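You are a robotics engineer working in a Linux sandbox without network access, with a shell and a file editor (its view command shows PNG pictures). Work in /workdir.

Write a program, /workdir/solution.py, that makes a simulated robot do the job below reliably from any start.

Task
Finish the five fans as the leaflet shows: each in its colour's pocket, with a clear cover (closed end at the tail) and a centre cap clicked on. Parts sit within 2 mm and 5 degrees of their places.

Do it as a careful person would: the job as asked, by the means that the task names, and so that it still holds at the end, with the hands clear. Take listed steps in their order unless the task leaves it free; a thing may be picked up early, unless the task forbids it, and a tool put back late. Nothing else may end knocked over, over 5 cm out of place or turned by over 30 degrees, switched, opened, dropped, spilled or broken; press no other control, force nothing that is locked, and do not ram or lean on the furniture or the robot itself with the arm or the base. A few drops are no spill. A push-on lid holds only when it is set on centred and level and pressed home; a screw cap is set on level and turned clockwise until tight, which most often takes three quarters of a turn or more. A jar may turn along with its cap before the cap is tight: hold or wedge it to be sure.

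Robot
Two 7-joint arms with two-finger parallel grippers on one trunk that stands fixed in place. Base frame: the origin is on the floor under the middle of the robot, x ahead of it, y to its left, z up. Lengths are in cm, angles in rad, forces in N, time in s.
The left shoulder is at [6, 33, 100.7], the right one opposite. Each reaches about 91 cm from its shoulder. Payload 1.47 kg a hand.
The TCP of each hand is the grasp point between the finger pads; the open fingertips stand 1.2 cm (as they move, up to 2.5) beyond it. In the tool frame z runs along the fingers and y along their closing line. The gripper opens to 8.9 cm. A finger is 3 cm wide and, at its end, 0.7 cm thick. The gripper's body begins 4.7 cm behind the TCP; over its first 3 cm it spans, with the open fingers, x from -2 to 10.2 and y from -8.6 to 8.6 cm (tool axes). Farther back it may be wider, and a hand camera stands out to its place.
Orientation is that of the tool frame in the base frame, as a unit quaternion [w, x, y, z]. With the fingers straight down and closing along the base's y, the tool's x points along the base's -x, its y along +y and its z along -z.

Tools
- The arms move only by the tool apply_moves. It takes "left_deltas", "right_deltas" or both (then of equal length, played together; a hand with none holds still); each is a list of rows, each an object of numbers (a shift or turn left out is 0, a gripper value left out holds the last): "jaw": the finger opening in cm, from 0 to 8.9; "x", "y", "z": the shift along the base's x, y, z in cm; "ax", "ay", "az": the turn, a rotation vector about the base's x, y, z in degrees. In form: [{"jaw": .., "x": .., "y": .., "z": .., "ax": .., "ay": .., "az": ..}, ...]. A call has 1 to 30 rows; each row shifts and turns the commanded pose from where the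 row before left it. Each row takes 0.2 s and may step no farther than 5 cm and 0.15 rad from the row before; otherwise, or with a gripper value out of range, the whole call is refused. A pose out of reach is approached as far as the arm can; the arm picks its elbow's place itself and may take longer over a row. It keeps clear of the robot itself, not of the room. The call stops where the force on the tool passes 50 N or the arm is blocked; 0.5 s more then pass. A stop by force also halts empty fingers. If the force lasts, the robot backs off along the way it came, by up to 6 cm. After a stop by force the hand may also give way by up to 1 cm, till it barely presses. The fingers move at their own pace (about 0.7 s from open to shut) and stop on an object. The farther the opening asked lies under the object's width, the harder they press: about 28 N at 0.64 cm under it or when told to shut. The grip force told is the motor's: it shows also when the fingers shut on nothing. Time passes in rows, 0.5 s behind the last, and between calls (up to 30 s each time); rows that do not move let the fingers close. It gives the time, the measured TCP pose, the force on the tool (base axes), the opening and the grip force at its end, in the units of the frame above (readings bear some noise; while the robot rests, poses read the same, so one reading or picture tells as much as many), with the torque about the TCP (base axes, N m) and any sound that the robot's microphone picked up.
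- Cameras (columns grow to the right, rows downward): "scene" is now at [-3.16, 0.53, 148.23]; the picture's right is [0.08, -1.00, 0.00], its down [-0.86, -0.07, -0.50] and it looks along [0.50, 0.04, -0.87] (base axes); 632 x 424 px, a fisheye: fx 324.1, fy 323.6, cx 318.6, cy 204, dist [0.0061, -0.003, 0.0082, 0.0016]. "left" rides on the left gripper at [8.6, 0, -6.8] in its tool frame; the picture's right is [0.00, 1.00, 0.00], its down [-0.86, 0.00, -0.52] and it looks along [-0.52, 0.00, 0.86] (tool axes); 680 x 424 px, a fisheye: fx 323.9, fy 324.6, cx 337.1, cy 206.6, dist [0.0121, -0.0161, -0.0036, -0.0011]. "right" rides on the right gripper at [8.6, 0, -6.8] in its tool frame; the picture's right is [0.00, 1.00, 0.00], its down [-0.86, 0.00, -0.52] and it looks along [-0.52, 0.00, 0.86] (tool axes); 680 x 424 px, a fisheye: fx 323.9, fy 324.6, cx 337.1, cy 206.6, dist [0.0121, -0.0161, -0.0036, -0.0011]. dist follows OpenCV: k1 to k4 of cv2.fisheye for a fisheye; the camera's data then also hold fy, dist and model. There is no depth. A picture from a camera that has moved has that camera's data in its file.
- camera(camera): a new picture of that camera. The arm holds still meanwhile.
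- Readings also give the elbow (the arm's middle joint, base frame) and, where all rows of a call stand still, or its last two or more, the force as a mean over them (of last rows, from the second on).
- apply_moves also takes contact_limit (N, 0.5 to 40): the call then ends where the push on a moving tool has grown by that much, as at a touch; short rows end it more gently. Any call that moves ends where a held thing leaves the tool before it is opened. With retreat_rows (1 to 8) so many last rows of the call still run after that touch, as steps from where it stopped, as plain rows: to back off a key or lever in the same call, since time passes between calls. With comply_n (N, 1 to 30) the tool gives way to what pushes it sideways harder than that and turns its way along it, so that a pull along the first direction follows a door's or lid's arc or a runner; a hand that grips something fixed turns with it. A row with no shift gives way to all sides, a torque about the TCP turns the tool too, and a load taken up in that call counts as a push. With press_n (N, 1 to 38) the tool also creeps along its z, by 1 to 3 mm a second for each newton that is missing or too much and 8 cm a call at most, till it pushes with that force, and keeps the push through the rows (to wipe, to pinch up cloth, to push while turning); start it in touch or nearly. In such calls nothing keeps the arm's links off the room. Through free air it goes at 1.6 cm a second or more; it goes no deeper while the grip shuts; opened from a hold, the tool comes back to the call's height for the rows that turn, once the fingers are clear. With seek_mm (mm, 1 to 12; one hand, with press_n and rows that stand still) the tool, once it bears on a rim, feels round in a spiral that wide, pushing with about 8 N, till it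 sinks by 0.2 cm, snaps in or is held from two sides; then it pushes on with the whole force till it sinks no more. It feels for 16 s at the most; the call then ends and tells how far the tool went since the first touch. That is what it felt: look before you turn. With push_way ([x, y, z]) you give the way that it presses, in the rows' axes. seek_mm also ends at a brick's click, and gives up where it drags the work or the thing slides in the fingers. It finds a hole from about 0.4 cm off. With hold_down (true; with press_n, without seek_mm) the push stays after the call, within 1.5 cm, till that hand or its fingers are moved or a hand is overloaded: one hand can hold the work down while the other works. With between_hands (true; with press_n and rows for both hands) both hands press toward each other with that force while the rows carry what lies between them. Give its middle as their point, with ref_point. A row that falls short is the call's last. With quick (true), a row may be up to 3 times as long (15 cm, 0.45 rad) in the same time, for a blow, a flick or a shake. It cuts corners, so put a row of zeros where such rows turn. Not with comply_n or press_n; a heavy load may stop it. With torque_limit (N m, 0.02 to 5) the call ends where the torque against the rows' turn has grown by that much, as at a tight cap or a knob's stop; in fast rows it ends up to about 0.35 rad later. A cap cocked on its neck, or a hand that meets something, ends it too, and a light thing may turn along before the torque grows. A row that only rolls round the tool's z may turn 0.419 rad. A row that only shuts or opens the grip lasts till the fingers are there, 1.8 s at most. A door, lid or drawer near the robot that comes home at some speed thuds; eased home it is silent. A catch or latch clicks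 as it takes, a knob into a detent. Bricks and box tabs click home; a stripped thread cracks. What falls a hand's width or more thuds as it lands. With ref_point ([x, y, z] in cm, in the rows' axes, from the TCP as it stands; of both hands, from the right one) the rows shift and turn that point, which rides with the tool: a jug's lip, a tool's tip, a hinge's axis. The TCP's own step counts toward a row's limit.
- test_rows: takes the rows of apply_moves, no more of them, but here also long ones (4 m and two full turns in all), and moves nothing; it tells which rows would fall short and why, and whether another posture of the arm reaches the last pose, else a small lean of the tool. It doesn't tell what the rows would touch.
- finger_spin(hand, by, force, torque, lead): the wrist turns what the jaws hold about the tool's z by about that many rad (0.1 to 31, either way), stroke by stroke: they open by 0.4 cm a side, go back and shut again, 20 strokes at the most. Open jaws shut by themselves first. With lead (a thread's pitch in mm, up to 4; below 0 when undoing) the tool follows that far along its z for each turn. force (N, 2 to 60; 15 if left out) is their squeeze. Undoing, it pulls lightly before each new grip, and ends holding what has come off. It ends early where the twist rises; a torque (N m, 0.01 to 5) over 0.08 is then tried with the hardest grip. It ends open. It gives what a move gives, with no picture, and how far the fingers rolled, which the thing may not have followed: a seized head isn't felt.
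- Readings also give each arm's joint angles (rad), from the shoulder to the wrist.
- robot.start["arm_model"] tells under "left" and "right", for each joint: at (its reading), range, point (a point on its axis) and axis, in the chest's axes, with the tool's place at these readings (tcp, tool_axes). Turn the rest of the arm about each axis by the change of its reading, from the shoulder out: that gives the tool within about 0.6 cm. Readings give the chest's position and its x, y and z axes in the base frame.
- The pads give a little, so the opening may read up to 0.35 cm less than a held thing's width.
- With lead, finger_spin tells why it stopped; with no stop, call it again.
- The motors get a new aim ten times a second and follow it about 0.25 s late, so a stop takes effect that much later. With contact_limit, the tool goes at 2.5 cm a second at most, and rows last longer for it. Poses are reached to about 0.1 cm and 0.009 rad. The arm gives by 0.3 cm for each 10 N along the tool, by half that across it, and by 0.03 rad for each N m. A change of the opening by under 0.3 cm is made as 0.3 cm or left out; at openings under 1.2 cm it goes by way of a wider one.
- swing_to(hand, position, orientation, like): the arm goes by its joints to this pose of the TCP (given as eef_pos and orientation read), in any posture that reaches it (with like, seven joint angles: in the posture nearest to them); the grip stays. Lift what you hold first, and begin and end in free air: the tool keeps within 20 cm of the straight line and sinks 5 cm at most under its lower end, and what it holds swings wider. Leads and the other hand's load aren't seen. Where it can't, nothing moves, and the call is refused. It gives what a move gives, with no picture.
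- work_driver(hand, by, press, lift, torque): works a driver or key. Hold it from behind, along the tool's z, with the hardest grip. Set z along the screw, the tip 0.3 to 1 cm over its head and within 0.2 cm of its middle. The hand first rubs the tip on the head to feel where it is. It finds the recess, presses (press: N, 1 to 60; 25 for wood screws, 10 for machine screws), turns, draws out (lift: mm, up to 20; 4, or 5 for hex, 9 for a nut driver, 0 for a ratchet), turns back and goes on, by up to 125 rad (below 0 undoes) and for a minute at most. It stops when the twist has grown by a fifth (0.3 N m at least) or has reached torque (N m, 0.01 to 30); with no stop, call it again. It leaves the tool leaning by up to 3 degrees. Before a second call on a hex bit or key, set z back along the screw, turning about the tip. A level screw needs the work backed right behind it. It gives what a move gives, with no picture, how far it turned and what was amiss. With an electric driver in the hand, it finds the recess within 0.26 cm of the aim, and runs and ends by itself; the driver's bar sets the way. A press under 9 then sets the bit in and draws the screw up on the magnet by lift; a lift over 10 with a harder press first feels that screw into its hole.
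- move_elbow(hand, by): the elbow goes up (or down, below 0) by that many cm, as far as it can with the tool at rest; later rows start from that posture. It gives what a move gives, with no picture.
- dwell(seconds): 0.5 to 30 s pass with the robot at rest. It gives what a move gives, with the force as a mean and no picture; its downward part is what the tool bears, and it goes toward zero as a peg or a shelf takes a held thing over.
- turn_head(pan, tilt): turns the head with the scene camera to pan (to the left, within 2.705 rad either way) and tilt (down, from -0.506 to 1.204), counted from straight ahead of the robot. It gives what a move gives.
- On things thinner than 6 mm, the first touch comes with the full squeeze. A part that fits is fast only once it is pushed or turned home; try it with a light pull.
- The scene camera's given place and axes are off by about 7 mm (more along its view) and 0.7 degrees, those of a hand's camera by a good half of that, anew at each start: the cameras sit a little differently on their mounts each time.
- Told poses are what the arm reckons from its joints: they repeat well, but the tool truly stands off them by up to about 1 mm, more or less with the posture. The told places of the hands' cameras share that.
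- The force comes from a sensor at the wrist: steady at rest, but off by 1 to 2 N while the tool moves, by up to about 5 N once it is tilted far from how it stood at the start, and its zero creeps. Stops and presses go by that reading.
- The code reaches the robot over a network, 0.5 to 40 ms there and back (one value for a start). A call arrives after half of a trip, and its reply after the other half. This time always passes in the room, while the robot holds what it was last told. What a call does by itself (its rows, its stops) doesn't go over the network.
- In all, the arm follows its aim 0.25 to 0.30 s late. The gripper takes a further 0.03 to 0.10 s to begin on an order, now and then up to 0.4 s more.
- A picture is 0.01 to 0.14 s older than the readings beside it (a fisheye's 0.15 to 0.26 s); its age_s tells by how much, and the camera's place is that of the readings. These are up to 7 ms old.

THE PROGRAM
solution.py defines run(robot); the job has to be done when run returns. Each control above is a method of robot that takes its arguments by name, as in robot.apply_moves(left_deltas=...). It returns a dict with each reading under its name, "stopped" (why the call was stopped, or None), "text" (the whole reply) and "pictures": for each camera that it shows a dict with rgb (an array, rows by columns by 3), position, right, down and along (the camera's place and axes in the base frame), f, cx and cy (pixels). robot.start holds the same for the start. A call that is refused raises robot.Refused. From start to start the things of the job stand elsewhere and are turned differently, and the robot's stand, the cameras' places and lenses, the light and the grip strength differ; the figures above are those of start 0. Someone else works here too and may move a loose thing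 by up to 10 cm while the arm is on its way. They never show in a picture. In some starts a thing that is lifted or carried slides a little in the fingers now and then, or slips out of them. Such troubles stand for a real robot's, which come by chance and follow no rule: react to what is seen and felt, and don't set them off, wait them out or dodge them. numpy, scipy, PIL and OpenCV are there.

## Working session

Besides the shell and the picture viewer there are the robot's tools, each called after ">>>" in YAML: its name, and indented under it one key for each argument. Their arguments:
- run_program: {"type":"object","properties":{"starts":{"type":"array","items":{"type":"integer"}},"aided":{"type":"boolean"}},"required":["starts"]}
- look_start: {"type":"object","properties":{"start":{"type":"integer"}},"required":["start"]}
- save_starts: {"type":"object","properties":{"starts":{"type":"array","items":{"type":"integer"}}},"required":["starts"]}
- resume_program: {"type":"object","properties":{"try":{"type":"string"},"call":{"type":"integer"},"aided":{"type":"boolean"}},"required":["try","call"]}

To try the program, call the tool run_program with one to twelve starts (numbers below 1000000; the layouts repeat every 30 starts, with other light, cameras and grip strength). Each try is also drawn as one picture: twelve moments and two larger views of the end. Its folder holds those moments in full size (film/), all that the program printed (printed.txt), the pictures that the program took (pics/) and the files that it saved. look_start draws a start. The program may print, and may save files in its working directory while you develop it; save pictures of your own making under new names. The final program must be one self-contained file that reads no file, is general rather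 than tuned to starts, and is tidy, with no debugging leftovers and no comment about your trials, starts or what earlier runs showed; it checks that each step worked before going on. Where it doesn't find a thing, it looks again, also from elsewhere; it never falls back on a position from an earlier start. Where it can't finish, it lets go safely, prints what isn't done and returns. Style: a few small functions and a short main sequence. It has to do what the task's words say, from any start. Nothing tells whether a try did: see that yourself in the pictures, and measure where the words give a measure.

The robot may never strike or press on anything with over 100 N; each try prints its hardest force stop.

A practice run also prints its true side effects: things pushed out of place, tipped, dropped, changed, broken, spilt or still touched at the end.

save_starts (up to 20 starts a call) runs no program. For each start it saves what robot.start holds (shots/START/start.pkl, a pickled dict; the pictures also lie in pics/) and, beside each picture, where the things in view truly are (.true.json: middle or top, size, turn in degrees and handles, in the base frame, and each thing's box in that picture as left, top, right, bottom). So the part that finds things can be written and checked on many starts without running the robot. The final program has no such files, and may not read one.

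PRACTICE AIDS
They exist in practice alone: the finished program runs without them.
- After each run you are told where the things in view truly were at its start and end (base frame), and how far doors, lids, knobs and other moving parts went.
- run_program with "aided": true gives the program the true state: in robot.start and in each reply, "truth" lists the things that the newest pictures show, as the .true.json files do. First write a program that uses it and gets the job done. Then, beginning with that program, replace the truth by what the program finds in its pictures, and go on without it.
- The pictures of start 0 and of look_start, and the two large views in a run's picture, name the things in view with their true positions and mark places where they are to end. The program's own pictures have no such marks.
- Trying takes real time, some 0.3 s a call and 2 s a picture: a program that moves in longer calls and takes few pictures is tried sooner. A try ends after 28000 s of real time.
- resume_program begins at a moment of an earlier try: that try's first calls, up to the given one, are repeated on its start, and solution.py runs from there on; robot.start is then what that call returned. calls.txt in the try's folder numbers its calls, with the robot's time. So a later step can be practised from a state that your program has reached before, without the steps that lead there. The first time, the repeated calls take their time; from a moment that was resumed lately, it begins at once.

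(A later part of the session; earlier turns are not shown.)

```bash
cd /workdir && cat src/c_arm.py src/d_look.py
```

```text
# ---------------------------------------------------------------- the arms

def raised(frame, height):
    return pose(z=height) @ frame


class Arm:
    """One arm: its kinematics, its last readings and its elementary moves."""

    def __init__(self, robot, name):
        self.robot, self.name = robot, name
        model = robot.start["arm_model"][name]
        chest = frame_of(np.transpose(robot.start["chest axes"]), robot.start["chest position"])
        self.pivots, self.axes = apply(chest, np.array(model["point"])), model["axis"] @ chest[:3, :3].T
        self.axes /= norm(self.axes, axis=1, keepdims=True)
        self.model_joints, self.limits = np.array(model["at"]), np.transpose(model["range"])
        self.model_tool = chest @ frame_of(np.transpose(model["tool_axes"]), model["tcp"])
        self.twists = np.zeros((7, 4, 4))
        self.twists[:, :3, :3], self.twists[:, :3, 3] = np.cross(np.eye(3), self.axes[:, None]), np.cross(self.pivots, self.axes)
        self.shoulder, self.side = self.pivots[0], np.sign(self.pivots[0, 1])
        self.home = pose(38, 52 * self.side, TABLE + 30, 20 * self.side, -10) @ DOWNWARD
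        self.mount = np.eye(4)      # the hand camera's true place, seen from its told place
        self.zeros = np.zeros(7)    # how far the joints truly stand off their readings
        self.load = None            # the part in the fingers
        self.hold = np.eye(4)       # the tool's pose in that part's frame
        self.span = 0.0             # the opening at which it was gripped
        self.snapped = False        # whether something was heard to click
        self.read(robot.start)

    def read(self, reply):
        turn = Rotation.from_quat(np.roll(reply[f"{self.name}_orientation"], -1)).as_matrix()
        self.tool = frame_of(turn, reply[f"{self.name}_eef_pos"])
        self.jaw, self.joints = reply[f"{self.name}_width"], np.array(reply[f"{self.name}_joint angles"])
        self.snapped |= "snap" in reply["text"]
        self.stopped, self.force = reply.get("stopped"), norm(reply[f"{self.name}_force"])
        if self.load:
            self.load.pose = self.tool @ inv(self.hold)
            if "left the tool" in (self.stopped or "") or self.jaw < self.span - 0.6:
                self.load = None
                raise Setback("the part slipped out of the fingers")

    def links(self, joints):
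        """Where each link has moved from the model's posture, for many sets of joint angles."""
        angles = (joints - self.model_joints)[..., None, None]
        links = np.eye(4) + np.sin(angles) * self.twists + (1 - np.cos(angles)) * (self.twists @ self.twists)
        for k in range(1, 7):
            links[:, k] = links[:, k - 1] @ links[:, k]
        return links

    def tools(self, joints):
        return self.links(joints)[:, 6] @ self.model_tool

    def misreckoning(self, joints):
        """The small moves from where the hand is told to be to where it truly is."""
        return self.tools(joints + self.zeros) @ inv(self.tools(joints))

    def solve(self, tools, joints, relax=0.0):
        """Joint angles for many tool poses, starting from guesses; NaN where a pose is out of reach."""
        for _ in range(24):
            links = self.links(joints)
            tool = links[:, 6] @ self.model_tool
            axes = (links[..., :3, :3] @ self.axes[..., None])[..., 0]
            levers = tool[:, None, :3, 3] - apply(links, self.pivots[:, None])[:, :, 0]
            effect = np.concatenate([np.cross(axes, levers) / 30, axes], 2).swapaxes(1, 2)
            error = np.c_[(tools - tool)[:, :3, 3] / 30, np.cross(tool[:, :3, :3], tools[:, :3, :3], axis=1).sum(2) / 2]
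            wish = (-relax * joints * [0, 0, 1, 0, 1, 0, 0])[..., None]
            gram = effect @ effect.swapaxes(1, 2) + 1e-4 * np.eye(6)
            step = (wish + effect.swapaxes(1, 2) @ np.linalg.solve(gram, error[..., None] - effect @ wish))[..., 0]
            joints = joints + step / np.maximum(1, np.abs(step).max(1, keepdims=True) / 0.4)
        good = np.all((joints > self.limits[0]) & (joints < self.limits[1]), 1) & (norm(tools - tool, axis=(1, 2)) < 0.15)
        return np.where(good[:, None], joints, np.nan)

    def postures(self, tools):
        """The plainest postures for many tool poses, with room left to every joint limit; else NaN."""
        azimuth = np.radians(bearing((tools[:, :3, 3] - self.shoulder).T))
        spin = azimuth - np.arctan2(tools[:, 0, 1], -tools[:, 1, 1])
        joints = np.tile([0.0, 0.6, 0.0, 1.7, 0.0, 0.5, 0.0], (len(tools), 1))
        joints[:, [0, 6]] = np.sign(self.axes[0, 2]) * np.c_[azimuth, (spin + np.pi) % (2 * np.pi) - np.pi]
        joints = self.solve(tools, joints, 0.7)
        roomy = np.all((joints > self.limits[0] + 0.08) & (joints < self.limits[1] - 0.08), 1)
        return np.where((roomy & (joints[:, 3] > 0.55) & (joints[:, 3] < 2.9))[:, None], joints, np.nan)

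    def strain(self, tools):
        """How awkward each tool pose is, mainly by how straight the elbow is; infinite if out of reach."""
        joints = self.postures(tools)
        return np.nan_to_num(3 * np.maximum(1.3 - joints[:, 3], 0) ** 2 + 0.3 * norm(joints[:, [2, 4]], axis=1), nan=np.inf)

    def rows(self, rows, **options):
        self.read(self.robot.apply_moves(**{f"{self.name}_deltas": rows}, **options))

    def shift(self, goal, step=2.0, **options):
        """Go straight to a tool pose near by; returns how far above it the tool ended."""
        move = np.r_[(goal - self.tool)[:3, 3], Rotation.from_matrix((goal @ inv(self.tool))[:3, :3]).as_rotvec(degrees=True)]
        count = int(min(30, max(norm(move[:3]) / step, norm(move[3:]) / min(7.0, 7 * step)) + 1))
        self.rows([dict(zip(("x", "y", "z", "ax", "ay", "az"), (move / count).tolist()))] * count, **options)
        return self.tool[2, 3] - goal[2, 3]

    def swing(self, goal, joints):
        turn = np.roll(Rotation.from_matrix(goal[:3, :3]).as_quat(), 1)
        try:
            self.read(self.robot.swing_to(hand=self.name, position=goal[:3, 3].tolist(), orientation=turn.tolist(),
                                          like=joints.tolist()))
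        except self.robot.Refused as e:
            note("refused", e)  #D
            self.shift(goal, 4.0)
        if norm((goal - self.tool)[:3, 3]) > 1.0 or self.force > 7: note("swing missed", (goal - self.tool)[:3, 3], self.force, self.stopped)  #D
        if self.stopped or self.force > 12 or norm((goal - self.tool)[:3, 3]) > 3.0:
            raise Setback(f"the {self.name} arm was held up on its way")

    def go_home(self):
        """Rise above everything on the table and swing to the rest pose."""
        if self.tool[2, 3] < self.home[2, 3] - 5:
            self.shift(raised(self.tool, self.home[2, 3] - self.tool[2, 3]))
        self.swing(self.home, self.postures(self.home[None])[0])

    def set_jaw(self, opening):
        self.rows([{"jaw": float(opening)}])

    def look(self):
        self.read(self.robot.dwell(seconds=0.5))
        return View(self.robot.camera(camera=self.name)["pictures"][self.name], self.mount, self.tool, self.jaw)


# ---------------------------------------------------------------- the bench and the ways across it

@dataclass(eq=False)
class Thing:
    kind: Kind
    pose: np.ndarray
    upturned: bool = False  # whether it lies on its back
    strayed: bool = False   # whether it was found only after a setback
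    pocket: int = None      # where a fan belongs by its colour

    @property
    def looks(self):
        return self.kind.back if self.upturned else self.kind


class Bench:
    """The arms, and what is known to stand on the table."""

    def __init__(self, robot):
        self.robot = robot
        self.arms = [Arm(robot, "left"), Arm(robot, "right")]
        self.fixture = None     # its pose
        self.labels = {}        # the hues of the pockets' labels in each arm's camera
        self.furniture, self.loose = [], []
        self.placed = {}        # finished parts by (kind, pocket)
        self.busy = None        # the part of a step that has not ended yet
        self.hemmed_in = 0      # how many parts could not be got at since the last one was placed

    def seat(self, kind, pocket):
        return self.fixture @ POCKETS[pocket] @ kind.seat

    def parts(self):
        return [*self.loose, *self.placed.values()]

    def lacks(self, kind):
        """How many parts of this kind have not been found."""
        return len(POCKETS) - sum(part.kind is kind for part in self.parts())

    def open_pockets(self, kind):
        return [pocket for pocket in range(len(POCKETS)) if (kind, pocket) not in self.placed]

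    def relief(self, margin, without=None, extra=()):
        """A function that gives the height of whatever stands within margin of each point."""
        cell, corner = 0.12, np.array([0.0, -90.0])
        things = [thing for thing in self.furniture + self.parts() if thing is not without]
        heights = np.full((950, 1550), TABLE, np.float32)
        for top in sorted([apply(t.pose, top) for t in things for top in t.kind.tops] + [*extra], key=lambda top: top[:, 2].max()):
            outline = [np.int32(np.round((top[:, :2] - corner) / cell))[:, ::-1]]
            cv2.fillPoly(heights, outline, top[:, 2].max())
            cv2.polylines(heights, outline, True, top[:, 2].max(), max(1, round(2 * margin / cell)))

        def height_at(points):
            index = np.clip(np.int32(np.round((points[..., :2] - corner) / cell)), 0, np.array(heights.shape) - 1)
            return heights[index[..., 0], index[..., 1]]
        return height_at


def depth_in(relief, frames, points):
    """How deep the points, carried by each of the frames, lie in the relief; below 0 when they are clear."""
    placed = apply(frames, points)
    return np.max(relief(placed) - placed[..., 2], -1)


def above(place, kind):
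    """Where a carried part stops over its place, clear of it even if it sags."""
    return raised(place, 1.9 + kind.sag)


def underside(kind):
    """Points on the outline of a part's underside."""
    return np.vstack([line(a[:2], b[:2], 0.0, 0.8)[:, 0] for top in kind.tops for a, b in zip(top, np.roll(top, 1, 0))])


def between(start, goal, turn=0.0):
    """Close tool poses on the straight way from start to goal, turning by turn about the vertical."""
    rest = Rotation.from_matrix((inv(start) @ pose(yaw=-turn) @ goal)[:3, :3]).as_rotvec()
    count = int(np.ceil(max(norm((goal - start)[:3, 3]) / 1.5, abs(turn) / 5, norm(rest) / 0.09) - 1e-6))
    frames, shares = np.tile(goal, (count, 1, 1)), np.arange(1, count + 1)[:, None] / max(count, 1)
    if count:
        frames[:, :3, :3] = (Rotation.from_rotvec(shares * [0, 0, turn], degrees=True).as_matrix() @ start[:3, :3]
                             @ Rotation.from_rotvec(shares * rest).as_matrix())
        frames[:, :3, 3] = start[:3, 3] + shares * (goal - start)[:3, 3]
    return frames


def ways(bench, start, goal, turn, points, gap, load, low):
    """The best few finely divided ways between two tool poses that keep a gap to all things.

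    A way may back out toward the robot first and come in from there. A low one keeps to the lower end's height.
    """
    relief, found = bench.relief(gap, load), []
    lanes = bench.fixture[0, 3] + np.array([50, 0, -19, -23, -29])
    for out, back in product(set(np.minimum(lanes, start[0, 3])), set(np.minimum(lanes, goal[0, 3]))):
        corners = [start, pose(x=out - start[0, 3]) @ start, pose(x=back - goal[0, 3]) @ goal, goal]
        way = np.concatenate([[start], *map(between, corners, corners[1:], (0, turn, 0)), [goal]])
        if low:
            way[:, 2, 3] = min(start[2, 3], goal[2, 3])
        index = np.arange(len(way))
        lift = np.maximum(depth_in(relief, way, points) + gap, 0)
        lift = np.max(lift - np.maximum(np.abs(index - index[:, None]) - 2, 0), 1)
        way[:, 2, 3] += lift
        way[[0, -1], 2, 3] = np.maximum(way[[0, -1], 2, 3], (start[2, 3], goal[2, 3]))
        cost = np.sum(1 + (lift ** 2 if load else lift / 20))
        found.append((cost, np.concatenate([[start], between(start, way[0]), way, between(way[-1], goal)])))
    return [way for _, way in sorted(found, key=lambda way: way[0])[:10]]


def swings(arm, way, joints, points, relief, gap):
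    """Few (pose, joints) steps along a way, so that swinging between them neither strays far nor nears things."""
    swept = arm.tools(np.linspace(joints[0], joints[-1], len(way)))
    astray = norm(apply(way, points) - apply(swept, points), axis=2).max(1)
    faults = (astray * (astray > np.where(depth_in(relief, swept, points) > -gap / 2, 0.3, 4 * gap)))[1:-1]
    if not faults.any():
        return [(way[-1], joints[-1])]
    k = 1 + np.argmax(faults)
    return [step for part in (slice(k + 1), slice(k, None))
            for step in swings(arm, way[part], joints[part], points, relief, gap)]


def route(bench, arm, start, goal, load=None, hold=None):
    """The best clear way that the arm can follow between two tool poses, as (pose, joints) steps, or None."""
    first, last = arm.postures(np.array([start, goal]))
    first = arm.joints if start is arm.tool else first
    if np.isnan(first + last).any():
        return None
    headings = np.unwrap(bearing(arm.tools(np.linspace(first, last, 12))[:, :3, 1].T), period=360)
    points = hand_points(3.0 if load else arm.jaw)
    if load:
        points = np.vstack([points, apply(inv(hold), underside(load.kind) - (0, 0, load.kind.sag))])
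    for gap, low in [(1.0, True), (0.5, True), (1.0, False)] if load else [(2.5, False), (1.0, False), (0.5, False)]:
        for way in ways(bench, start, goal, headings[-1] - headings[0], points, gap, load, low):
            joints = arm.solve(way, np.linspace(first, last, len(way)))
            if np.all(np.abs(np.diff(joints, axis=0)) < 0.5):
                return swings(arm, way, joints, points, bench.relief(gap / 2, load), gap)
    return None


def travel(bench, arm, goal):
    """Go to a tool pose by a clear way; from a cramped posture, by way of the rest pose."""
    steps = route(bench, arm, arm.tool, goal, arm.load, arm.hold)
    if steps is None:
        note("by way of home", arm.joints)  #D
        arm.go_home()
        steps = route(bench, arm, arm.tool, goal, arm.load, arm.hold)
    if steps is None:
        raise Setback(f"the {arm.name} arm has no clear way")
    for step in steps:
        arm.swing(*step)


def use(bench, arm):
    """Send the other arm out of the way."""
    for other in bench.arms:
        if other is not arm and apart(other.tool, other.home) > 2:
            travel(bench, other, other.home)


# ---------------------------------------------------------------- looking round

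def aimed(target, distance, yaw, tilt):
    """The tool pose whose camera looks at the target from this distance."""
    tool = pose(*target, yaw, -tilt) @ DOWNWARD
    return tool @ pose(0.52 * distance, 0, -0.86 * distance) @ inv(CAMERA)


def find_fixture(bench):
    """Find the fixture with the head's camera, turning the head if need be."""
    for pan, tilt in [(0.0, 0.9), (0.4, 0.9), (-0.4, 0.9), (0.0, 0.6)]:
        bench.robot.turn_head(pan=pan, tilt=tilt)
        bench.robot.dwell(seconds=0.5)
        view = View(bench.robot.camera(camera="scene")["pictures"]["scene"])
        guesses = sweep([view], FIXTURE, (40, 90, -35, 35), PLATE, np.arange(-21, 22, 1.5), 0.3)[:3]
        found, match = max((fit([view], FIXTURE, guess, (1, 1, 0.1, 2, 0.1, 0.1), (3, 2, 2)) for guess in guesses),
                           key=lambda result: result[1])
        note("fixture", offset(np.eye(4), found), match)  #D
        if match > 0.6:
            bench.fixture = found
            bench.furniture = [Thing(FIXTURE, found), Thing(NEIGHBOUR, found), Thing(LEAFLET, found @ pose(22, 0, -1))]
            return
    raise Setback("the fixture is not to be seen")


def likely_zeros(arm, joints):
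    """A basis for the errors of the joints' zeros, of such a size that the tool stands off by under a millimetre."""
    effect = np.array([(arm.tools(joints + step) - arm.tools(joints))[:, :3, 3].ravel() for step in 0.004 * np.eye(7)])
    return 0.004 * np.linalg.cholesky(inv(effect @ effect.T / len(joints) / 0.02 ** 2 + np.eye(7)))


def calibrate(bench, arm):
    """Work out the errors of the hand camera's place and of the joints from views of the empty fixture."""
    use(bench, arm)
    views, joints = [], []
    for y, distance, yaw, tilt in [(6, 28, -20, 25), (14, 24, -70, 5), (6, 24, -30, 5),
                                   (0, 30, -30, 40), (2, 26, 10, 10), (12, 24, 40, 20)]:
        tool = aimed(apply(bench.fixture, np.array([[-7, y * arm.side, 0]]))[0], distance, yaw * arm.side, tilt)
        if route(bench, arm, arm.tool, tool):
            travel(bench, arm, tool)
            views.append(arm.look())
            joints.append(arm.joints)
    if len(views) < 3:
        raise Setback(f"the {arm.name} camera cannot be brought over the fixture")
    area = np.repeat(bench.fixture[:2, 3], 2) + [-4, 4, -4, 4]
    guess = sweep(views[:1], FIXTURE, area, PLATE, bearing(bench.fixture[:, 0]) + np.arange(-3, 4), 0.4)[0]
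    told, basis = np.array([view.told for view in views]), likely_zeros(arm, np.array(joints))

    def adopt(parameters):
        arm.mount, arm.zeros = pose(*parameters[:6]), basis @ parameters[12:]
        bench.fixture = bench.furniture[0].pose = guess @ pose(*parameters[6:12])
        for view, frame in zip(views, arm.misreckoning(np.array(joints)) @ told @ arm.mount):
            view.frame = frame
        return [inv(view.frame) @ bench.fixture for view in views]

    best, match = align(views, FIXTURE, adopt, [0.5] * 6 + [1, 1, 0.02, 2, 0.02, 0.02] + [1] * 7, (14, 10, 6, 4, 3, 2, 1.5, 1.5))
    adopt(best)
    note("calibrated", len(views), best[:6], offset(np.eye(4), bench.fixture)[:4], np.degrees(arm.zeros), match)  #D
    if match < 0.6:
        raise Setback(f"the {arm.name} camera could not be calibrated")
    border = box(-15.05, -13.45, -2.55, 2.55, 0.0)[:, 0]
    bench.labels[arm] = [colour(views, apply(bench.fixture @ pocket, border)) for pocket in POCKETS]
    return views


def find_furniture(bench, views):
    """Find the leaflet behind the fixture and the tray beside it."""
    del bench.furniture[2:]
    for kind, area in (LEAFLET, (12, 34, -12, 12)), (TRAY, (-20, 20, -50, -22)):
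        guess = sweep(views, kind, np.repeat(bench.fixture[:2, 3], 2) + area, TABLE, np.arange(-21, 22, 1.5))[0]
        found, match = fit(views, kind, guess, (1, 1, 0.02, 3, 0.02, 0.02))
        note(kind.name, offset(np.eye(4), found), match)  #D
        if match < 0.4:
            raise Setback(f"the {kind.name} is not to be seen")
        bench.furniture.append(Thing(kind, found))


def lookout(bench, arm, target, eye):
    """A clear tool pose with the camera at eye, or farther back or nearer to the arm if need be; else None."""
    relief = bench.relief(3.0)
    for share, scale in product(np.linspace(0, 1, 6), (1.0, 1.2, 1.45)):
        place = target + scale * (eye - target)
        outward = (place - arm.shoulder) * (1, 1, 0)
        place += share * outward * (50 / norm(outward) - 1)
        tilt = 23 + np.degrees(np.arctan2((target - place) @ outward / norm(outward), (place - target)[2]))
        tool = pose(*place, bearing(outward), -np.clip(tilt, -5, 50)) @ DOWNWARD @ inv(CAMERA)
        if depth_in(relief, tool, hand_points(8.9)) < -3 and route(bench, arm, arm.home, tool):
            return tool
    return None


def look_round(bench, sights):
    """Take a view for each (target, eye) with the nearer arm; returns that arm and the views."""
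    arm = min(bench.arms, key=lambda arm: norm(np.mean(sights, (0, 1)) - arm.shoulder))
    use(bench, arm)
    views = []
    for target, eye in sights:
        tool = lookout(bench, arm, target, eye)
        if tool is not None:
            travel(bench, arm, tool)
            if arm.jaw < 8:
                arm.set_jaw(8.9)
            views.append(arm.look())
            views[-1].frame = arm.misreckoning(arm.joints[None])[0] @ views[-1].frame
    if not views:
        raise Setback("there is no place to look from")
    return arm, views


def overlap(a, b):
    """Whether two things would take up the same room."""
    outlines = [cv2.convexHull(np.float32(apply(t.pose, underside(t.kind))[:, :2])) for t in (a, b)]
    shared = cv2.intersectConvexConvex(*outlines)[0]
    return shared > 0.3 * min(map(cv2.contourArea, outlines)) and abs(a.pose[2, 3] - b.pose[2, 3]) < 2


def best_fit(views, kind, guess, strayed):
    """Fit a part in several ways round the guess; only one that has strayed may lie on its back."""
    turns = {FAN: (0, -6, 6), COVER: (0, 180), CAP: (0,)}[kind]
    sides = [(kind, 0.0), (kind.back, 0.2 if kind is CAP else -0.02)] if strayed and kind.back else [(kind, 0.0)]
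    results = []
    for turn, (looks, favour), (spread, bonus) in product(turns, sides, ((LYING, 0.06), (PROPPED, 0.0))):
        place, match = fit(views, looks, guess @ pose(yaw=turn), spread)
        results.append((match + favour + bonus, Thing(kind, place, looks is not kind, strayed), match))
    return max(results, key=lambda result: result[0])[1:]


def credible(views, relief, thing):
    """Whether a part rests on something, and is seen from two sides unless that is the table or the tray."""
    seen = sum(sample(view.free, view.project(thing.pose[None, None, :3, 3])).item() > 0.5 for view in views)
    return ((seen > 1 or thing.pose[2, 3] < TABLE + 0.7)
            and (thing.kind is FAN or abs(depth_in(relief, thing.pose, underside(thing.kind))) < 0.45))


def detect(bench, views, kind, area, level, strayed):
    """Note the missing parts of one kind that lie about level above the table within an area."""
    yaws = {FAN: np.arange(0, 360, 4), COVER: np.arange(0, 180, 6), CAP: [0]}[kind]
    found, failures, least, relief = [], 0, 0.74 if kind is FAN else 0.82, bench.relief(0.0)
    for guess in sweep(views, kind, area, TABLE + level, yaws):
        taken = bench.parts() + [thing for thing, match in found if match > 0.85]
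        if failures < (16 if kind is FAN else 9) and not any(overlap(Thing(kind, guess), thing) for thing in taken):
            thing, match = best_fit(views, kind, guess, strayed)
            if match > least and credible(views, relief, thing):
                found.append((thing, match))
            else:
                failures += 1
    for thing, match in sorted(found, key=lambda result: -result[1]):
        if bench.lacks(kind) and not any(overlap(thing, other) for other in bench.parts()):
            bench.loose.append(thing)
            check("found %.2f" % match + " upturned" * thing.upturned, thing.kind, thing.pose)  #D


def survey(bench, spots, levels):
    """Look at these spots from three sides each, and note the loose parts round them on so many levels."""
    spots = np.array(spots)
    arm, views = look_round(bench, [(np.r_[spot, TABLE], np.r_[spot + side, TABLE + 27])
                                    for spot in spots for side in [(-15, 0), (5, 14), (5, -14)]])
    area = np.c_[spots.min(0) - 20, spots.max(0) + 20].ravel()
    area[3] = min(area[3], bench.fixture[1, 3] + 56)
    bench.loose = [thing for thing in bench.loose if norm(thing.pose[:2, 3] - spots, axis=1).min() > 10]
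    for kind in FAN, COVER, CAP:
        for level in kind.levels[:levels]:
            if bench.lacks(kind):
                detect(bench, views, kind, area, level, levels > 1)
    for fan in [thing for thing in bench.loose if thing.kind is FAN and thing.pocket is None]:
        hue = colour(views, apply(fan.pose, arc(2.35, 6.05)[:, 0]))
        fan.pocket = int(np.argmin(norm(bench.labels[arm] - hue, axis=1)))
        note("hue", np.float64(norm(bench.labels[arm] - hue, axis=1)))  #D


def survey_side(bench, side, levels):
    """Survey the table to the left (1) or right (-1) of the fixture, or the fixture and its front (0)."""
    spots = [(-20, 37 * side), (14, 37 * side)] if side else [(-24, 0), (-5, 0)]
    survey(bench, bench.fixture[:2, 3] + spots, levels)


def refit(views, kind, guess, spread, least=0.55):
    """The true pose of a thing that should be about at the guess."""
    found, match = fit(views, kind, guess, spread, (12, 8, 5, 3, 2, 2))
    check("refit %.2f" % match, kind, found, guess)  #D
    if match < least:
        raise Setback(f"the {kind.name} is not where it should be")
    return found


def wall_shows(view, cover, end):
    """How far one end of a cover is brighter than the ground, as a share of the top; None if it isn't seen."""
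    eye = view.eye(cover)
    rows = [[(end * x, y, z) for y in np.linspace(-0.8, 0.8, 9)] for x, z in [(5.3, 0.0), (4.8, 0.5), (3.5, 1.2)]]
    pixels = view.project(apply(cover, np.array(rows)))
    if end * eye[0] - 4.8 < 0.35 * eye[2] or sample(view.free, pixels).min() < 0.5:
        return None
    ground, face, top = np.median(sample(view.rgb, pixels).sum(2), 1)
    note("wall", end, (end * eye[0] - 4.8) / eye[2], eye, ground, face, top, (face - ground) / max(top - ground, 30))  #D
    return (face - ground) / max(top - ground, 30)


def inspect_cover(bench, cover):
    """Look at a cover from beyond both its ends: which side is up, and which end is the open one."""
    sights = [[(end * 4.8, 0, 0), (end * 19, 0, 19)] for end in (1, -1)]
    if cover.strayed:
        sights.append([(0, 0, 0), (0, -np.copysign(15, cover.pose[0, 1]), 19)])
    _, views = look_round(bench, apply(cover.pose, np.array(sights)))
    if cover.strayed:
        seen, match = best_fit(views, COVER, cover.pose, True)
        check("side %.2f" % match + " upturned" * seen.upturned, COVER, seen.pose)  #D
        cover.pose, cover.upturned = seen.pose, seen.upturned
    if not cover.upturned:
        cover.pose = refit(views, COVER_OUTLINE, cover.pose, (0.5, 0.5, 0.15, 3.0, 0.3, 0.3))
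        walls = [(end, wall_shows(view, cover.pose, end)) for view in views for end in (1, -1)]
        if sum(end * (wall - 0.12) for end, wall in walls if wall is not None) > 0:
            cover.pose = cover.pose @ pose(yaw=180)
    check("ends", COVER, cover.pose)  #D
```

```bash
cd /workdir && cat src/e_plan.py
```

```text
# ---------------------------------------------------------------- choosing a grip

HOVER = {FAN: 7.0, COVER: 3.5, CAP: 3.5}    # how far above its grip the hand stops to look


@dataclass(eq=False)
class Grip:
    hold: np.ndarray        # the tool's pose in the part's frame once the fingers have closed
    approach: np.ndarray    # the same before that; the closing fingers line a skew part up
    width: float
    opening: float
    points: np.ndarray      # the room that the open and the closed hand need, in the tool frame
    cost: float
    fine: bool              # good enough to put the part in its place with


def make_grip(width, low, contact, along, yaw, tilt, skew=0, roll=0, cost=0.0, play=1.4):
    """A grip with the fingers' lowest corner at height low, and the pads centred contact above that."""
    lean, slant, tip = np.radians([tilt, abs(skew), abs(roll)])
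    back = -contact * np.tan(lean)
    front = min(contact / max(np.tan(lean), 1e-6), 3 / np.cos(lean) + back)
    hand = pose(yaw=yaw) @ pose(-(back + front) / 2, 0, low, pitch=-tilt) @ DOWNWARD @ pose(1.5, 0, -TIP)
    opening = min(8.9, (width + 3 * np.sin(slant)) / np.cos(slant) + play)
    approach = pose(along, 0, np.sin(tip) * (opening / 2 + 0.7), skew, 0, roll) @ hand
    return Grip(pose(along) @ hand, approach, width, opening, np.vstack([hand_points(opening), hand_points(width)]),
                cost + abs(tilt - 10) / 30 + abs(skew) / 12 + abs(roll) / 3 + 1.4 - play, cost == yaw == skew == roll == 0 and tilt <= 30)


def fouls_head(grip):
    """Whether a hand at a fan's handle would meet its head."""
    x, y, z = np.vstack([apply(tool, grip.points) for tool in (grip.hold, grip.approach)]).T
    return np.any((np.hypot(x, y) < 2.9) & (z < 7.2))


@lru_cache
def grips(kind):
    tilts = (0, 10, 20, 30, 40, 50, 57)
    if kind is CAP:
        return [make_grip(2.4, 0.2, 0.5, along, 0, tilt, cost=abs(along), play=play)
                for (along, tilt), play in product([*product([0], tilts), (0.9, 0), (-0.9, 0)], (1.4, 0.7))]
    if kind is COVER:
        return [make_grip(3.2, 0.22, 0.55, *angles, cost=abs(angles[0]) / 4, play=play) for *angles, play
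                in product((0, -2, 2), (0, 180), tilts, (0, -15, 15, -30, 30, -42, 42), (0, -5, 5), (1.4, 0.7))]
    at_handle = [make_grip(2.7, 1.0, 1.5, *angles, cost=abs(angles[0] + 5.5) / 4)
                 for angles in product((-5.5, -7.5, -9.5), (0, 180), tilts, (0, -15, 15, -30, 30))]
    at_head = [make_grip(5.1, 3.7, 1.7, 0, yaw, tilt, cost=1.5) for yaw, tilt in product(range(0, 360, 10), tilts)]
    return [grip for grip in at_handle if not fouls_head(grip)] + at_head


def turning_grips(kind):
    """Steep grips with which a part that lies on its back can be stood on end."""
    if kind is CAP:
        return [make_grip(2.4, 0.12, 0.5, -0.45, 0, 57)]
    return [make_grip(3.2, 0.22, 0.55, along, yaw, tilt) for along, yaw in [(-3, 0), (3, 180)] for tilt in (40, 50, 57)]


def options(bench, arm, part, place, choices):
    """The grips that work with the part at this place, as {grip: (cost, the part's pose)}; a cap may be turned."""
    turns = np.array([pose(yaw=yaw) for yaw in range(0, 360, 5 if part.kind is CAP and place[2, 2] > 0.5 else 360)])
    pairs = list(product(choices, place @ turns))
    if not pairs:
        return {}
    tools = np.array([frame @ (grip.approach if place is part.pose else grip.hold) for grip, frame in pairs])
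    costs = np.array([grip.cost for grip, _ in pairs]) + 0.002 * np.abs(bearing(tools[:, :, 0].T))
    points = np.array([grip.points for grip, _ in pairs])
    for margin, penalty in (0.1, np.inf), (0.35, 1.0), (0.8, 0.3):
        costs[depth_in(bench.relief(margin, part), tools, points) > -0.08] += penalty
    wrist = norm(tools[:, :2, 3] - 22 * tools[:, :2, 2] - arm.shoulder[:2], axis=1)
    left = np.isfinite(costs) & (wrist < 74) & (wrist > (0 if place is part.pose else 25))
    costs[~left] = np.inf
    if left.any():
        costs[left] += np.maximum(arm.strain(tools[left]), arm.strain(raised(tools[left], 3.0)))
    return {pairs[k][0]: (costs[k], pairs[k][1]) for k in np.argsort(-costs) if np.isfinite(costs[k])}


@dataclass
class Move:
    arm: Arm
    grip: Grip
    source: np.ndarray
    target: np.ndarray
    number: int     # of the target, among those asked for; None for a stop on the way


def has_route(bench, part, move):
    arm, start, hold = move.arm, move.source @ move.grip.approach, move.grip.hold
    return (route(bench, arm, start, above(move.target, part.kind) @ hold, part, hold)
            and route(bench, arm, arm.home, raised(start, HOVER[part.kind])))


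def moves(bench, part, source, targets, offered):
    """For each target in turn to which one hand can take the part from source, the cheapest way to do so."""
    starts = {arm: options(bench, arm, part, source, offered) for arm in bench.arms}
    for number, target in enumerate(targets):
        found = []
        for arm, start in starts.items():
            handy = sorted(start, key=lambda grip: start[grip][0])[:8]
            found += [(start[grip][0] + 2 * cost, Move(arm, grip, start[grip][1], end, number))
                      for grip, (cost, end) in options(bench, arm, part, target, handy).items()]
        for _, move in sorted(found, key=lambda result: result[0])[:4]:
            if has_route(bench, part, move):
                yield move
                break


def free_spots(bench, part, source, target):
    """Free places for the part on the table in front of the fixture, those nearest to its way first."""
    middle = pose(x=4.7 if part.kind is FAN else 0.0)
    yaws = [0] if part.kind is CAP and not part.upturned else [0, -45, 45, -90, 90, -135, 135, 180]
    spots = [(bench.fixture @ pose(x, y, TABLE - bench.fixture[2, 3], yaw) @ middle, abs(yaw))
             for x, y, yaw in product((-31, -26, -21, -12, -3), range(-48, 49, 8), yaws)]
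    relief, outline = bench.relief(2.5, part), underside(part.kind)
    spots = [(apart(spot, source) + apart(spot, target) + yaw / 6, spot) for spot, yaw in spots
             if relief(apply(spot, outline)).max() == TABLE]
    return [spot for _, spot in sorted(spots, key=lambda spot: spot[0])]


def leaning_spots(bench, part):
    """Places where an upturned part can be stood on end, to tip over onto a free spot."""
    leans = {CAP: [pose(-2.1, 0, 1.45, pitch=86)],
             COVER: [pose(-4.3, 0, 4.92, pitch=110) @ pose(yaw=yaw) for yaw in (0, 180)]}[part.kind]
    return [spot @ lean for spot in free_spots(bench, part, part.pose, bench.fixture)[:40] for lean in leans]


def plan(bench, part, targets, offered):
    """The part's next move: to a target with one of the offered grips, or first to a spot where one can be taken."""
    outline = apply(part.pose, underside(part.kind))
    part.pose = raised(part.pose, max(0.0, np.min(bench.relief(0.0, part)(outline) - outline[:, 2])))
    for move in moves(bench, part, part.pose, targets, offered):
        return move
    for move in moves(bench, part, part.pose, free_spots(bench, part, part.pose, targets[0])[:80], grips(part.kind)):
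        if any(moves(bench, part, move.target, targets, offered)):
            move.number = None
            return move
    bench.hemmed_in += 1
    raise Setback(f"no hand can fetch the {part.kind.name} at {part.pose[:2, 3].round()}")
```

```bash
cd /workdir && cat src/f_skill.py src/z_debug.py
```

```text
# ---------------------------------------------------------------- handling the parts

def take(bench, part, move):
    """Pick a part up; it is looked at from above and once more between the open fingers."""
    arm, grip, part.pose = move.arm, move.grip, move.source
    note("PLAN", part.kind.name, move.arm.name, offset(np.eye(4), move.source)[:4], "->", offset(np.eye(4), move.target)[:5], offset(np.eye(4), move.grip.approach @ DOWNWARD))  #D
    use(bench, arm)
    travel(bench, arm, raised(part.pose @ grip.approach, HOVER[part.kind]))
    arm.set_jaw(grip.opening)
    spread = (0.5, 0.5, 0.06, 0.01 if part.kind is CAP else 3.0, 0.2, 0.2)
    for _ in range(2):
        part.pose = refit([arm.look()], part.looks, part.pose, spread, 0.5)
        short = arm.shift(part.pose @ grip.approach, 0.5, contact_limit=4)
        note("down", short)  #D
        if short > 0.4:
            raise Setback(f"the fingers met something beside the {part.kind.name}")
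    along, _, up = offset(arm.tool @ inv(grip.approach), part.pose)[:3]
    arm.set_jaw(grip.width - 0.9)
    note("closed", arm.jaw, along, up)  #D
    if not grip.width - 0.5 < arm.jaw < max(grip.width + 0.5, grip.opening - 1.0):
        raise Setback(f"the fingers did not close on the {part.kind.name}")
    bench.loose.remove(part)
    arm.snapped = False
    arm.load, arm.hold, arm.span = part, pose(-along, 0, -up) @ grip.hold, min(arm.jaw, grip.width)


def release(arm):
    """Open the fingers and rise; returns the part that was held."""
    part, arm.load = arm.load, None
    arm.set_jaw(min(8.9, arm.jaw + 1.3))
    arm.shift(raised(arm.tool, 3.0))
    return part


def set_down(bench, arm, spot):
    """Lower the held part onto a free spot of the table till it touches."""
    travel(bench, arm, above(spot, arm.load.kind) @ arm.hold)
    arm.shift(raised(spot, -0.5) @ arm.hold, 0.15, contact_limit=5)
    part = release(arm)
    part.pose = spot
    bench.loose.append(part)


def check_hold(arm, view):
    """Measure how the part lies in the fingers."""
    spread = (0.4, 0.15, 0.2, 1.0, 2.0, 0.3) if arm.load.kind is FAN else (0.4, 0.15, 0.05, 1.0, 0.4, 0.3)
    arm.hold = inv(refit([view], arm.load.kind, arm.load.pose, spread, 0.5)) @ arm.tool


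def lower_in(arm, place, top, bottom, asides):
    """Lower the held part from top to bottom over its place; where it lands on a rim, try a little aside."""
    for aside in asides:
        goal = place @ pose(*aside) @ arm.hold
        arm.shift(raised(goal, top), 0.3)
        short = arm.shift(raised(goal, bottom), 0.08, contact_limit=4)
        note("lower", aside, short, offset(goal, arm.tool) * (1, -1, -1, -1, -1, 1))  #D
        if short < 0.28 or arm.snapped:
            return pose(*aside)
        arm.shift(raised(arm.tool, top - bottom - short))
    raise Setback(f"the {arm.load.kind.name} does not go in")


def press(arm, forces):
    for force in forces:
        if not arm.snapped:
            arm.rows([{}] * 6, press_n=force, push_way=[0, 0, -1])
            note("press", force, arm.snapped, arm.tool[:3, 3])  #D


def fingertips_at(arm, place):
    """The tool pose, turned as it is now, in which the lowest edge of the shut fingertips is at this place."""
    lowest_edge = apply(arm.tool, np.array([[-1.5 * np.sign(arm.tool[2, 0].round(1)), 0.0, TIP]]))[0]
    return pose(*(place[:3, 3] - lowest_edge)) @ arm.tool


def click_on(arm, top):
    """Press the held part till it clicks: as it is held, and if that is not enough with the shut fingertips."""
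    press(arm, [15])
    part = release(arm)
    if not arm.snapped:
        arm.set_jaw(0.0)
        touching = fingertips_at(arm, top)
        arm.shift(raised(touching, 1.0), 0.5)
        arm.shift(raised(touching, -0.2), 0.1, contact_limit=4)
        note("touch", offset(touching, arm.tool))  #D
        press(arm, [22, 30, 38, 38])
        arm.shift(raised(arm.tool, 3.0))
    if not arm.snapped:
        raise Setback(f"the {part.kind.name} did not click")


def sight_fan(bench, view, pocket):
    """Where this view shows a seated fan, so that the errors of arm and camera cancel out."""
    try:
        return refit([view], FAN_HEAD, bench.seat(FAN, pocket), (0.3, 0.3, 0.1, 0.01, 0.05, 0.05), 0.4)
    except Setback:
        if (COVER, pocket) not in bench.placed:
            del bench.placed[FAN, pocket]
        raise


def seat_fan(bench, arm, pocket, target):
    """Lower the fan between the pocket's guides, feeling round if it lands on one."""
    travel(bench, arm, above(target, FAN) @ arm.hold)
    view = arm.look()
    check_hold(arm, view)
    seat = refit([view], FIXTURE, bench.fixture, (0.2, 0.2, 0.05, 0.1, 0.05, 0.05), 0.0) @ POCKETS[pocket]
    arm.shift(raised(seat, 1.3) @ arm.hold, 0.3, contact_limit=5)
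    arm.shift(raised(seat, -0.3) @ arm.hold, 0.1, contact_limit=5)
    for _ in range(3):
        note("fan at", offset(seat, arm.load.pose))  #D
        if offset(seat, arm.load.pose)[2] > 0.25:
            arm.rows([{}] * 3, press_n=8, seek_mm=4, push_way=[0, 0, -1])
        else: break  #D
    if offset(seat, arm.load.pose)[2] > 0.25:
        raise Setback("the fan does not go into its pocket")
    release(arm)
    seen = refit([arm.look()], FAN, seat, (0.3, 0.3, 0.2, 2.0, 1.0, 1.0))
    if np.any(np.abs(offset(seat, seen)) > (0.4, 0.4, 0.3, 2, 2, 2.5)):
        raise Setback("the fan does not sit in its pocket")


def click_cover(bench, arm, pocket, target):
    """Set the open end over the handle's walls, lay the cover down, slide it up to the head and press."""
    travel(bench, arm, above(target, COVER) @ pose(x=-1.5) @ arm.hold)
    view = arm.look()
    check_hold(arm, view)
    seat = sight_fan(bench, view, pocket) @ COVER.seat
    nose_down = pose(x=4.5) @ pose(pitch=4) @ pose(x=-4.8)
    aside = lower_in(arm, seat @ nose_down, 1.4, 0.25, [(0, y) for y in (0, 0.1, 0, -0.1, 0, 0.2, -0.2, 0.3, -0.3)])
    short = arm.shift(seat @ aside @ pose(x=-0.3, z=0.1) @ arm.hold, 0.08, contact_limit=4)
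    note("level", short, offset(seat, arm.load.pose))  #D
    if short > 0.48:
        raise Setback("the cover does not lie down")
    arm.shift(seat @ aside @ pose(z=0.05) @ arm.hold, 0.08)
    click_on(arm, raised(seat, 1.4))


def click_cap(bench, arm, pocket, target):
    """Set the cap over the fan's hub and press."""
    travel(bench, arm, pose(x=-2.5) @ above(target, CAP) @ arm.hold)
    seat = frame_of(target[:3, :3], (sight_fan(bench, arm.look(), pocket) @ CAP.seat)[:3, 3])
    arm.shift(raised(seat, 1.5) @ arm.hold)
    ring = [(0.3 * np.cos(a), 0.3 * np.sin(a)) for a in np.radians(range(0, 360, 60))]
    aside = lower_in(arm, seat, 1.0, 0.17, [(0, 0)] + ring)
    click_on(arm, raised(seat @ aside, 1.1))


def tip_cap(arm, standing):
    """Push a cap that stands on its rim over onto its open side."""
    arm.set_jaw(0.0)
    start, end = (fingertips_at(arm, standing @ pose(z=z)) for z in (-1.4, 1.8))
    arm.shift(raised(start, arm.tool[2, 3] - start[2, 3]))
    arm.shift(start, 0.5, contact_limit=5)
    arm.shift(end, 0.3, contact_limit=5)


def put_aside(bench, arm):
    """Set the held part down on the nearest free spot."""
    part, lifted = arm.load, raised(arm.hold, 0.5)
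    grip = Grip(lifted, lifted, arm.jaw, arm.jaw, hand_points(arm.jaw + 1.3), 0.0, False)
    for start in arm.tool, arm.home:
        for spot in free_spots(bench, part, part.pose, part.pose)[:60]:
            for _, spot in options(bench, arm, part, spot, [grip]).values():
                if route(bench, arm, start, above(spot, part.kind) @ arm.hold, part, arm.hold):
                    return set_down(bench, arm, spot)
    raise Setback(f"there is no room to put the {part.kind.name} down")


def clear_hands(bench):
    """Bring both hands into a safe state: loads set down, fingers open and raised."""
    for arm in bench.arms:
        if arm.load:
            put_aside(bench, arm)
        elif arm.tool[2, 3] < TABLE + 14:
            arm.set_jaw(min(8.9, arm.jaw + 0.8))
            arm.shift(raised(arm.tool, TABLE + 14 - arm.tool[2, 3]))


# ---------------------------------------------------------------- the job

def find_part(bench, kind):
    """The nearest loose part of this kind; while any is missing the table is searched, and then what stands on it."""
    for levels, side in product((2, 4), (0, 1, -1)):
        if bench.lacks(kind):
            survey_side(bench, side, levels)
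    parts = [part for part in bench.loose if part.kind is kind and part.pocket in (None, *bench.open_pockets(kind))]
    if not parts:
        raise Setback(f"no {kind.name} is to be seen")
    return sorted(parts, key=lambda part: part.pose[0, 3])[bench.hemmed_in % len(parts)]


def look_again(bench):
    """Let go, forget where the part in work was, and look for it anew."""
    clear_hands(bench)
    part, bench.busy = bench.busy, None
    bench.loose = [thing for thing in bench.loose if thing is not part]
    survey(bench, [part.pose[:2, 3]], 2)


def turn_over(bench, part):
    """Stand an upturned part on end and let it tip over, or bring it to where that can be done."""
    move = plan(bench, part, leaning_spots(bench, part), turning_grips(part.kind))
    take(bench, part, move)
    set_down(bench, move.arm, move.target)
    if move.number is not None:
        if part.kind is CAP:
            tip_cap(move.arm, move.target)
        look_again(bench)


def put_on(bench, part):
    """Bring a part to its place, or to where it can be gripped anew for that."""
    kind = part.kind
    pockets = [part.pocket] if kind is FAN else bench.open_pockets(kind)
    seats = [bench.seat(kind, pocket) for pocket in pockets]
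    move = plan(bench, part, seats, [grip for grip in grips(kind) if grip.fine])
    take(bench, part, move)
    if move.number is None:
        set_down(bench, move.arm, move.target)
    else:
        pocket = pockets[move.number]
        {FAN: seat_fan, COVER: click_cover, CAP: click_cap}[kind](bench, move.arm, pocket, move.target)
        bench.placed[kind, pocket], bench.hemmed_in = Thing(kind, seats[move.number]), 0
        note("PLACED", kind.name, pocket)  #D


def next_step(bench):
    """Handle one part: all fans come first, then the covers, then the caps."""
    if bench.busy:
        look_again(bench)
    part = bench.busy = find_part(bench, next(filter(bench.open_pockets, (FAN, COVER, CAP))))
    if part.kind is COVER:
        inspect_cover(bench, part)
    (turn_over if part.upturned else put_on)(bench, part)
    bench.busy = None


def assemble(bench):
    """Go on through setbacks till all parts are in place, or till many steps in a row have been in vain."""
    done, in_vain = 0, 0
    while any(map(bench.open_pockets, (FAN, COVER, CAP))):
        try:
            next_step(bench)
        except (Setback, bench.robot.Refused) as setback:
            print(f"Setback: {setback}.")
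            note("SETBACK", setback)  #D
        done, in_vain = max(done, len(bench.placed)), 0 if len(bench.placed) > done else in_vain + 1
        if in_vain > 11:
            raise Setback(", ".join(f"{len(bench.open_pockets(kind))} {kind.name}s" for kind in (FAN, COVER, CAP))
                          + " are not in place")


def run(robot):
    bench = Bench(robot)
    try:
        for arm in bench.arms:
            arm.go_home()
        find_fixture(bench)
        find_furniture(bench, [view for arm in bench.arms for view in calibrate(bench, arm)])
        survey_side(bench, -1, 1)
        survey_side(bench, 1, 1)
        assemble(bench)
    except (Setback, robot.Refused) as setback:
        print(f"Not finished: {setback}.")
    try:
        clear_hands(bench)
        for arm in bench.arms:
            travel(bench, arm, arm.home)
    except (Setback, robot.Refused) as setback:
        print(f"The hands are not clear: {setback}.")


# ================= development hooks
import time as _time, pickle as _pickle, traceback as _tb
np.set_printoptions(precision=2, suppress=True, linewidth=200)
_S = dict(calls=0, t=0.0, truth=[], log=None, views=[], fits=[])
def _fmt(a): return "%.2f" % a if isinstance(a, (float, np.floating)) else str(np.round(a, 2).tolist()) if isinstance(a, np.ndarray) or (isinstance(a, tuple) and len(a) == 2) else str(a)
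def note(*a):
    _S["log"].write("[%d %.0f] " % (_S["calls"], _S["t"]) + " ".join(map(_fmt, a)) + "\n"); _S["log"].flush()
def _tpose(t):
    k = FAN if "unfinished" in t["name"] else COVER if "cover" in t["name"] else CAP if "cap" in t["name"] else None
    T = pose(*t["centre"], t["yaw"] + 90) @ pose(z=-t["size"][2] / 2)
    return k, (T @ pose(4.7) if k is FAN else T), t
def check(tag, kind, T, guess=None):
    odd = [(t["name"][-5:], t["centre"], t["yaw"], t["tilt"]) for t in _S["truth"] if t["tilt"] > 8 and _tpose(t)[0]]
    if odd and odd != _S.get("odd"): note("ODD", odd); _S["odd"] = odd
    c = [(tt, t) for k, tt, t in map(_tpose, _S["truth"]) if k and k.name == kind.name]
    s = ""
    if c:
        tt, t = min(c, key=lambda c: norm((c[0] - T)[:3, 3])); e = offset(T, tt)
        s = "true " + _fmt(e[:3 if kind is CAP else 4]) + (" tilt %s" % t["tilt"] if t["tilt"] else "")
    note(tag, kind.name, offset(np.eye(4), T) if guess is None else offset(guess, T), s)
    _S["fits"].append((_S["calls"], tag, kind.name, T, guess))
def dump():
    pass
class _Spy:
    def __init__(s, robot): s._r = robot; s.start = robot.start; s.Refused = robot.Refused
    def __getattr__(s, name):
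        def call(**kw):
            r = getattr(s._r, name)(**kw); _S["calls"] += 1; _S["t"] = r.get("time", _S["t"])
            if name == "swing_to" and np.abs(np.array(r[kw["hand"] + "_joint angles"]) - kw["like"]).max() > 0.25: note("   >> unlike", np.array(kw["like"]), np.array(r[kw["hand"] + "_joint angles"]))
            if name == "camera": _S["truth"] = r.get("truth", [])
            heard = [l for l in r["text"].split("\n") if l.startswith("heard")]
            if heard or (r.get("stopped") and "contact_limit" not in kw and "seek_mm" not in kw): note("   >>", name, r.get("stopped"), heard)
            return r
        return call
_look = Arm.look
def _spy_look(arm):
    v = _look(arm); _S["views"].append((_S["calls"], arm.name, arm.mount, arm.tool, arm.jaw, _S["truth"])); _S.setdefault("fix", {})[_S["calls"]] = arm.misreckoning(arm.joints[None])[0]; return v
Arm.look = _spy_look
_run = run
def run(robot):
    _S["log"] = open("notes.txt", "w"); t0 = _time.process_time(); w0 = _time.time()
    try: _run(_Spy(robot))
    except Exception: note(_tb.format_exc()); print("CRASH", _tb.format_exc()[-400:])
    note("cpu", _time.process_time() - t0, "wall", _time.time() - w0)
    _pickle.dump({k: _S[k] for k in ("views", "fits", "fix")}, open("dbg.pkl", "wb"))
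```

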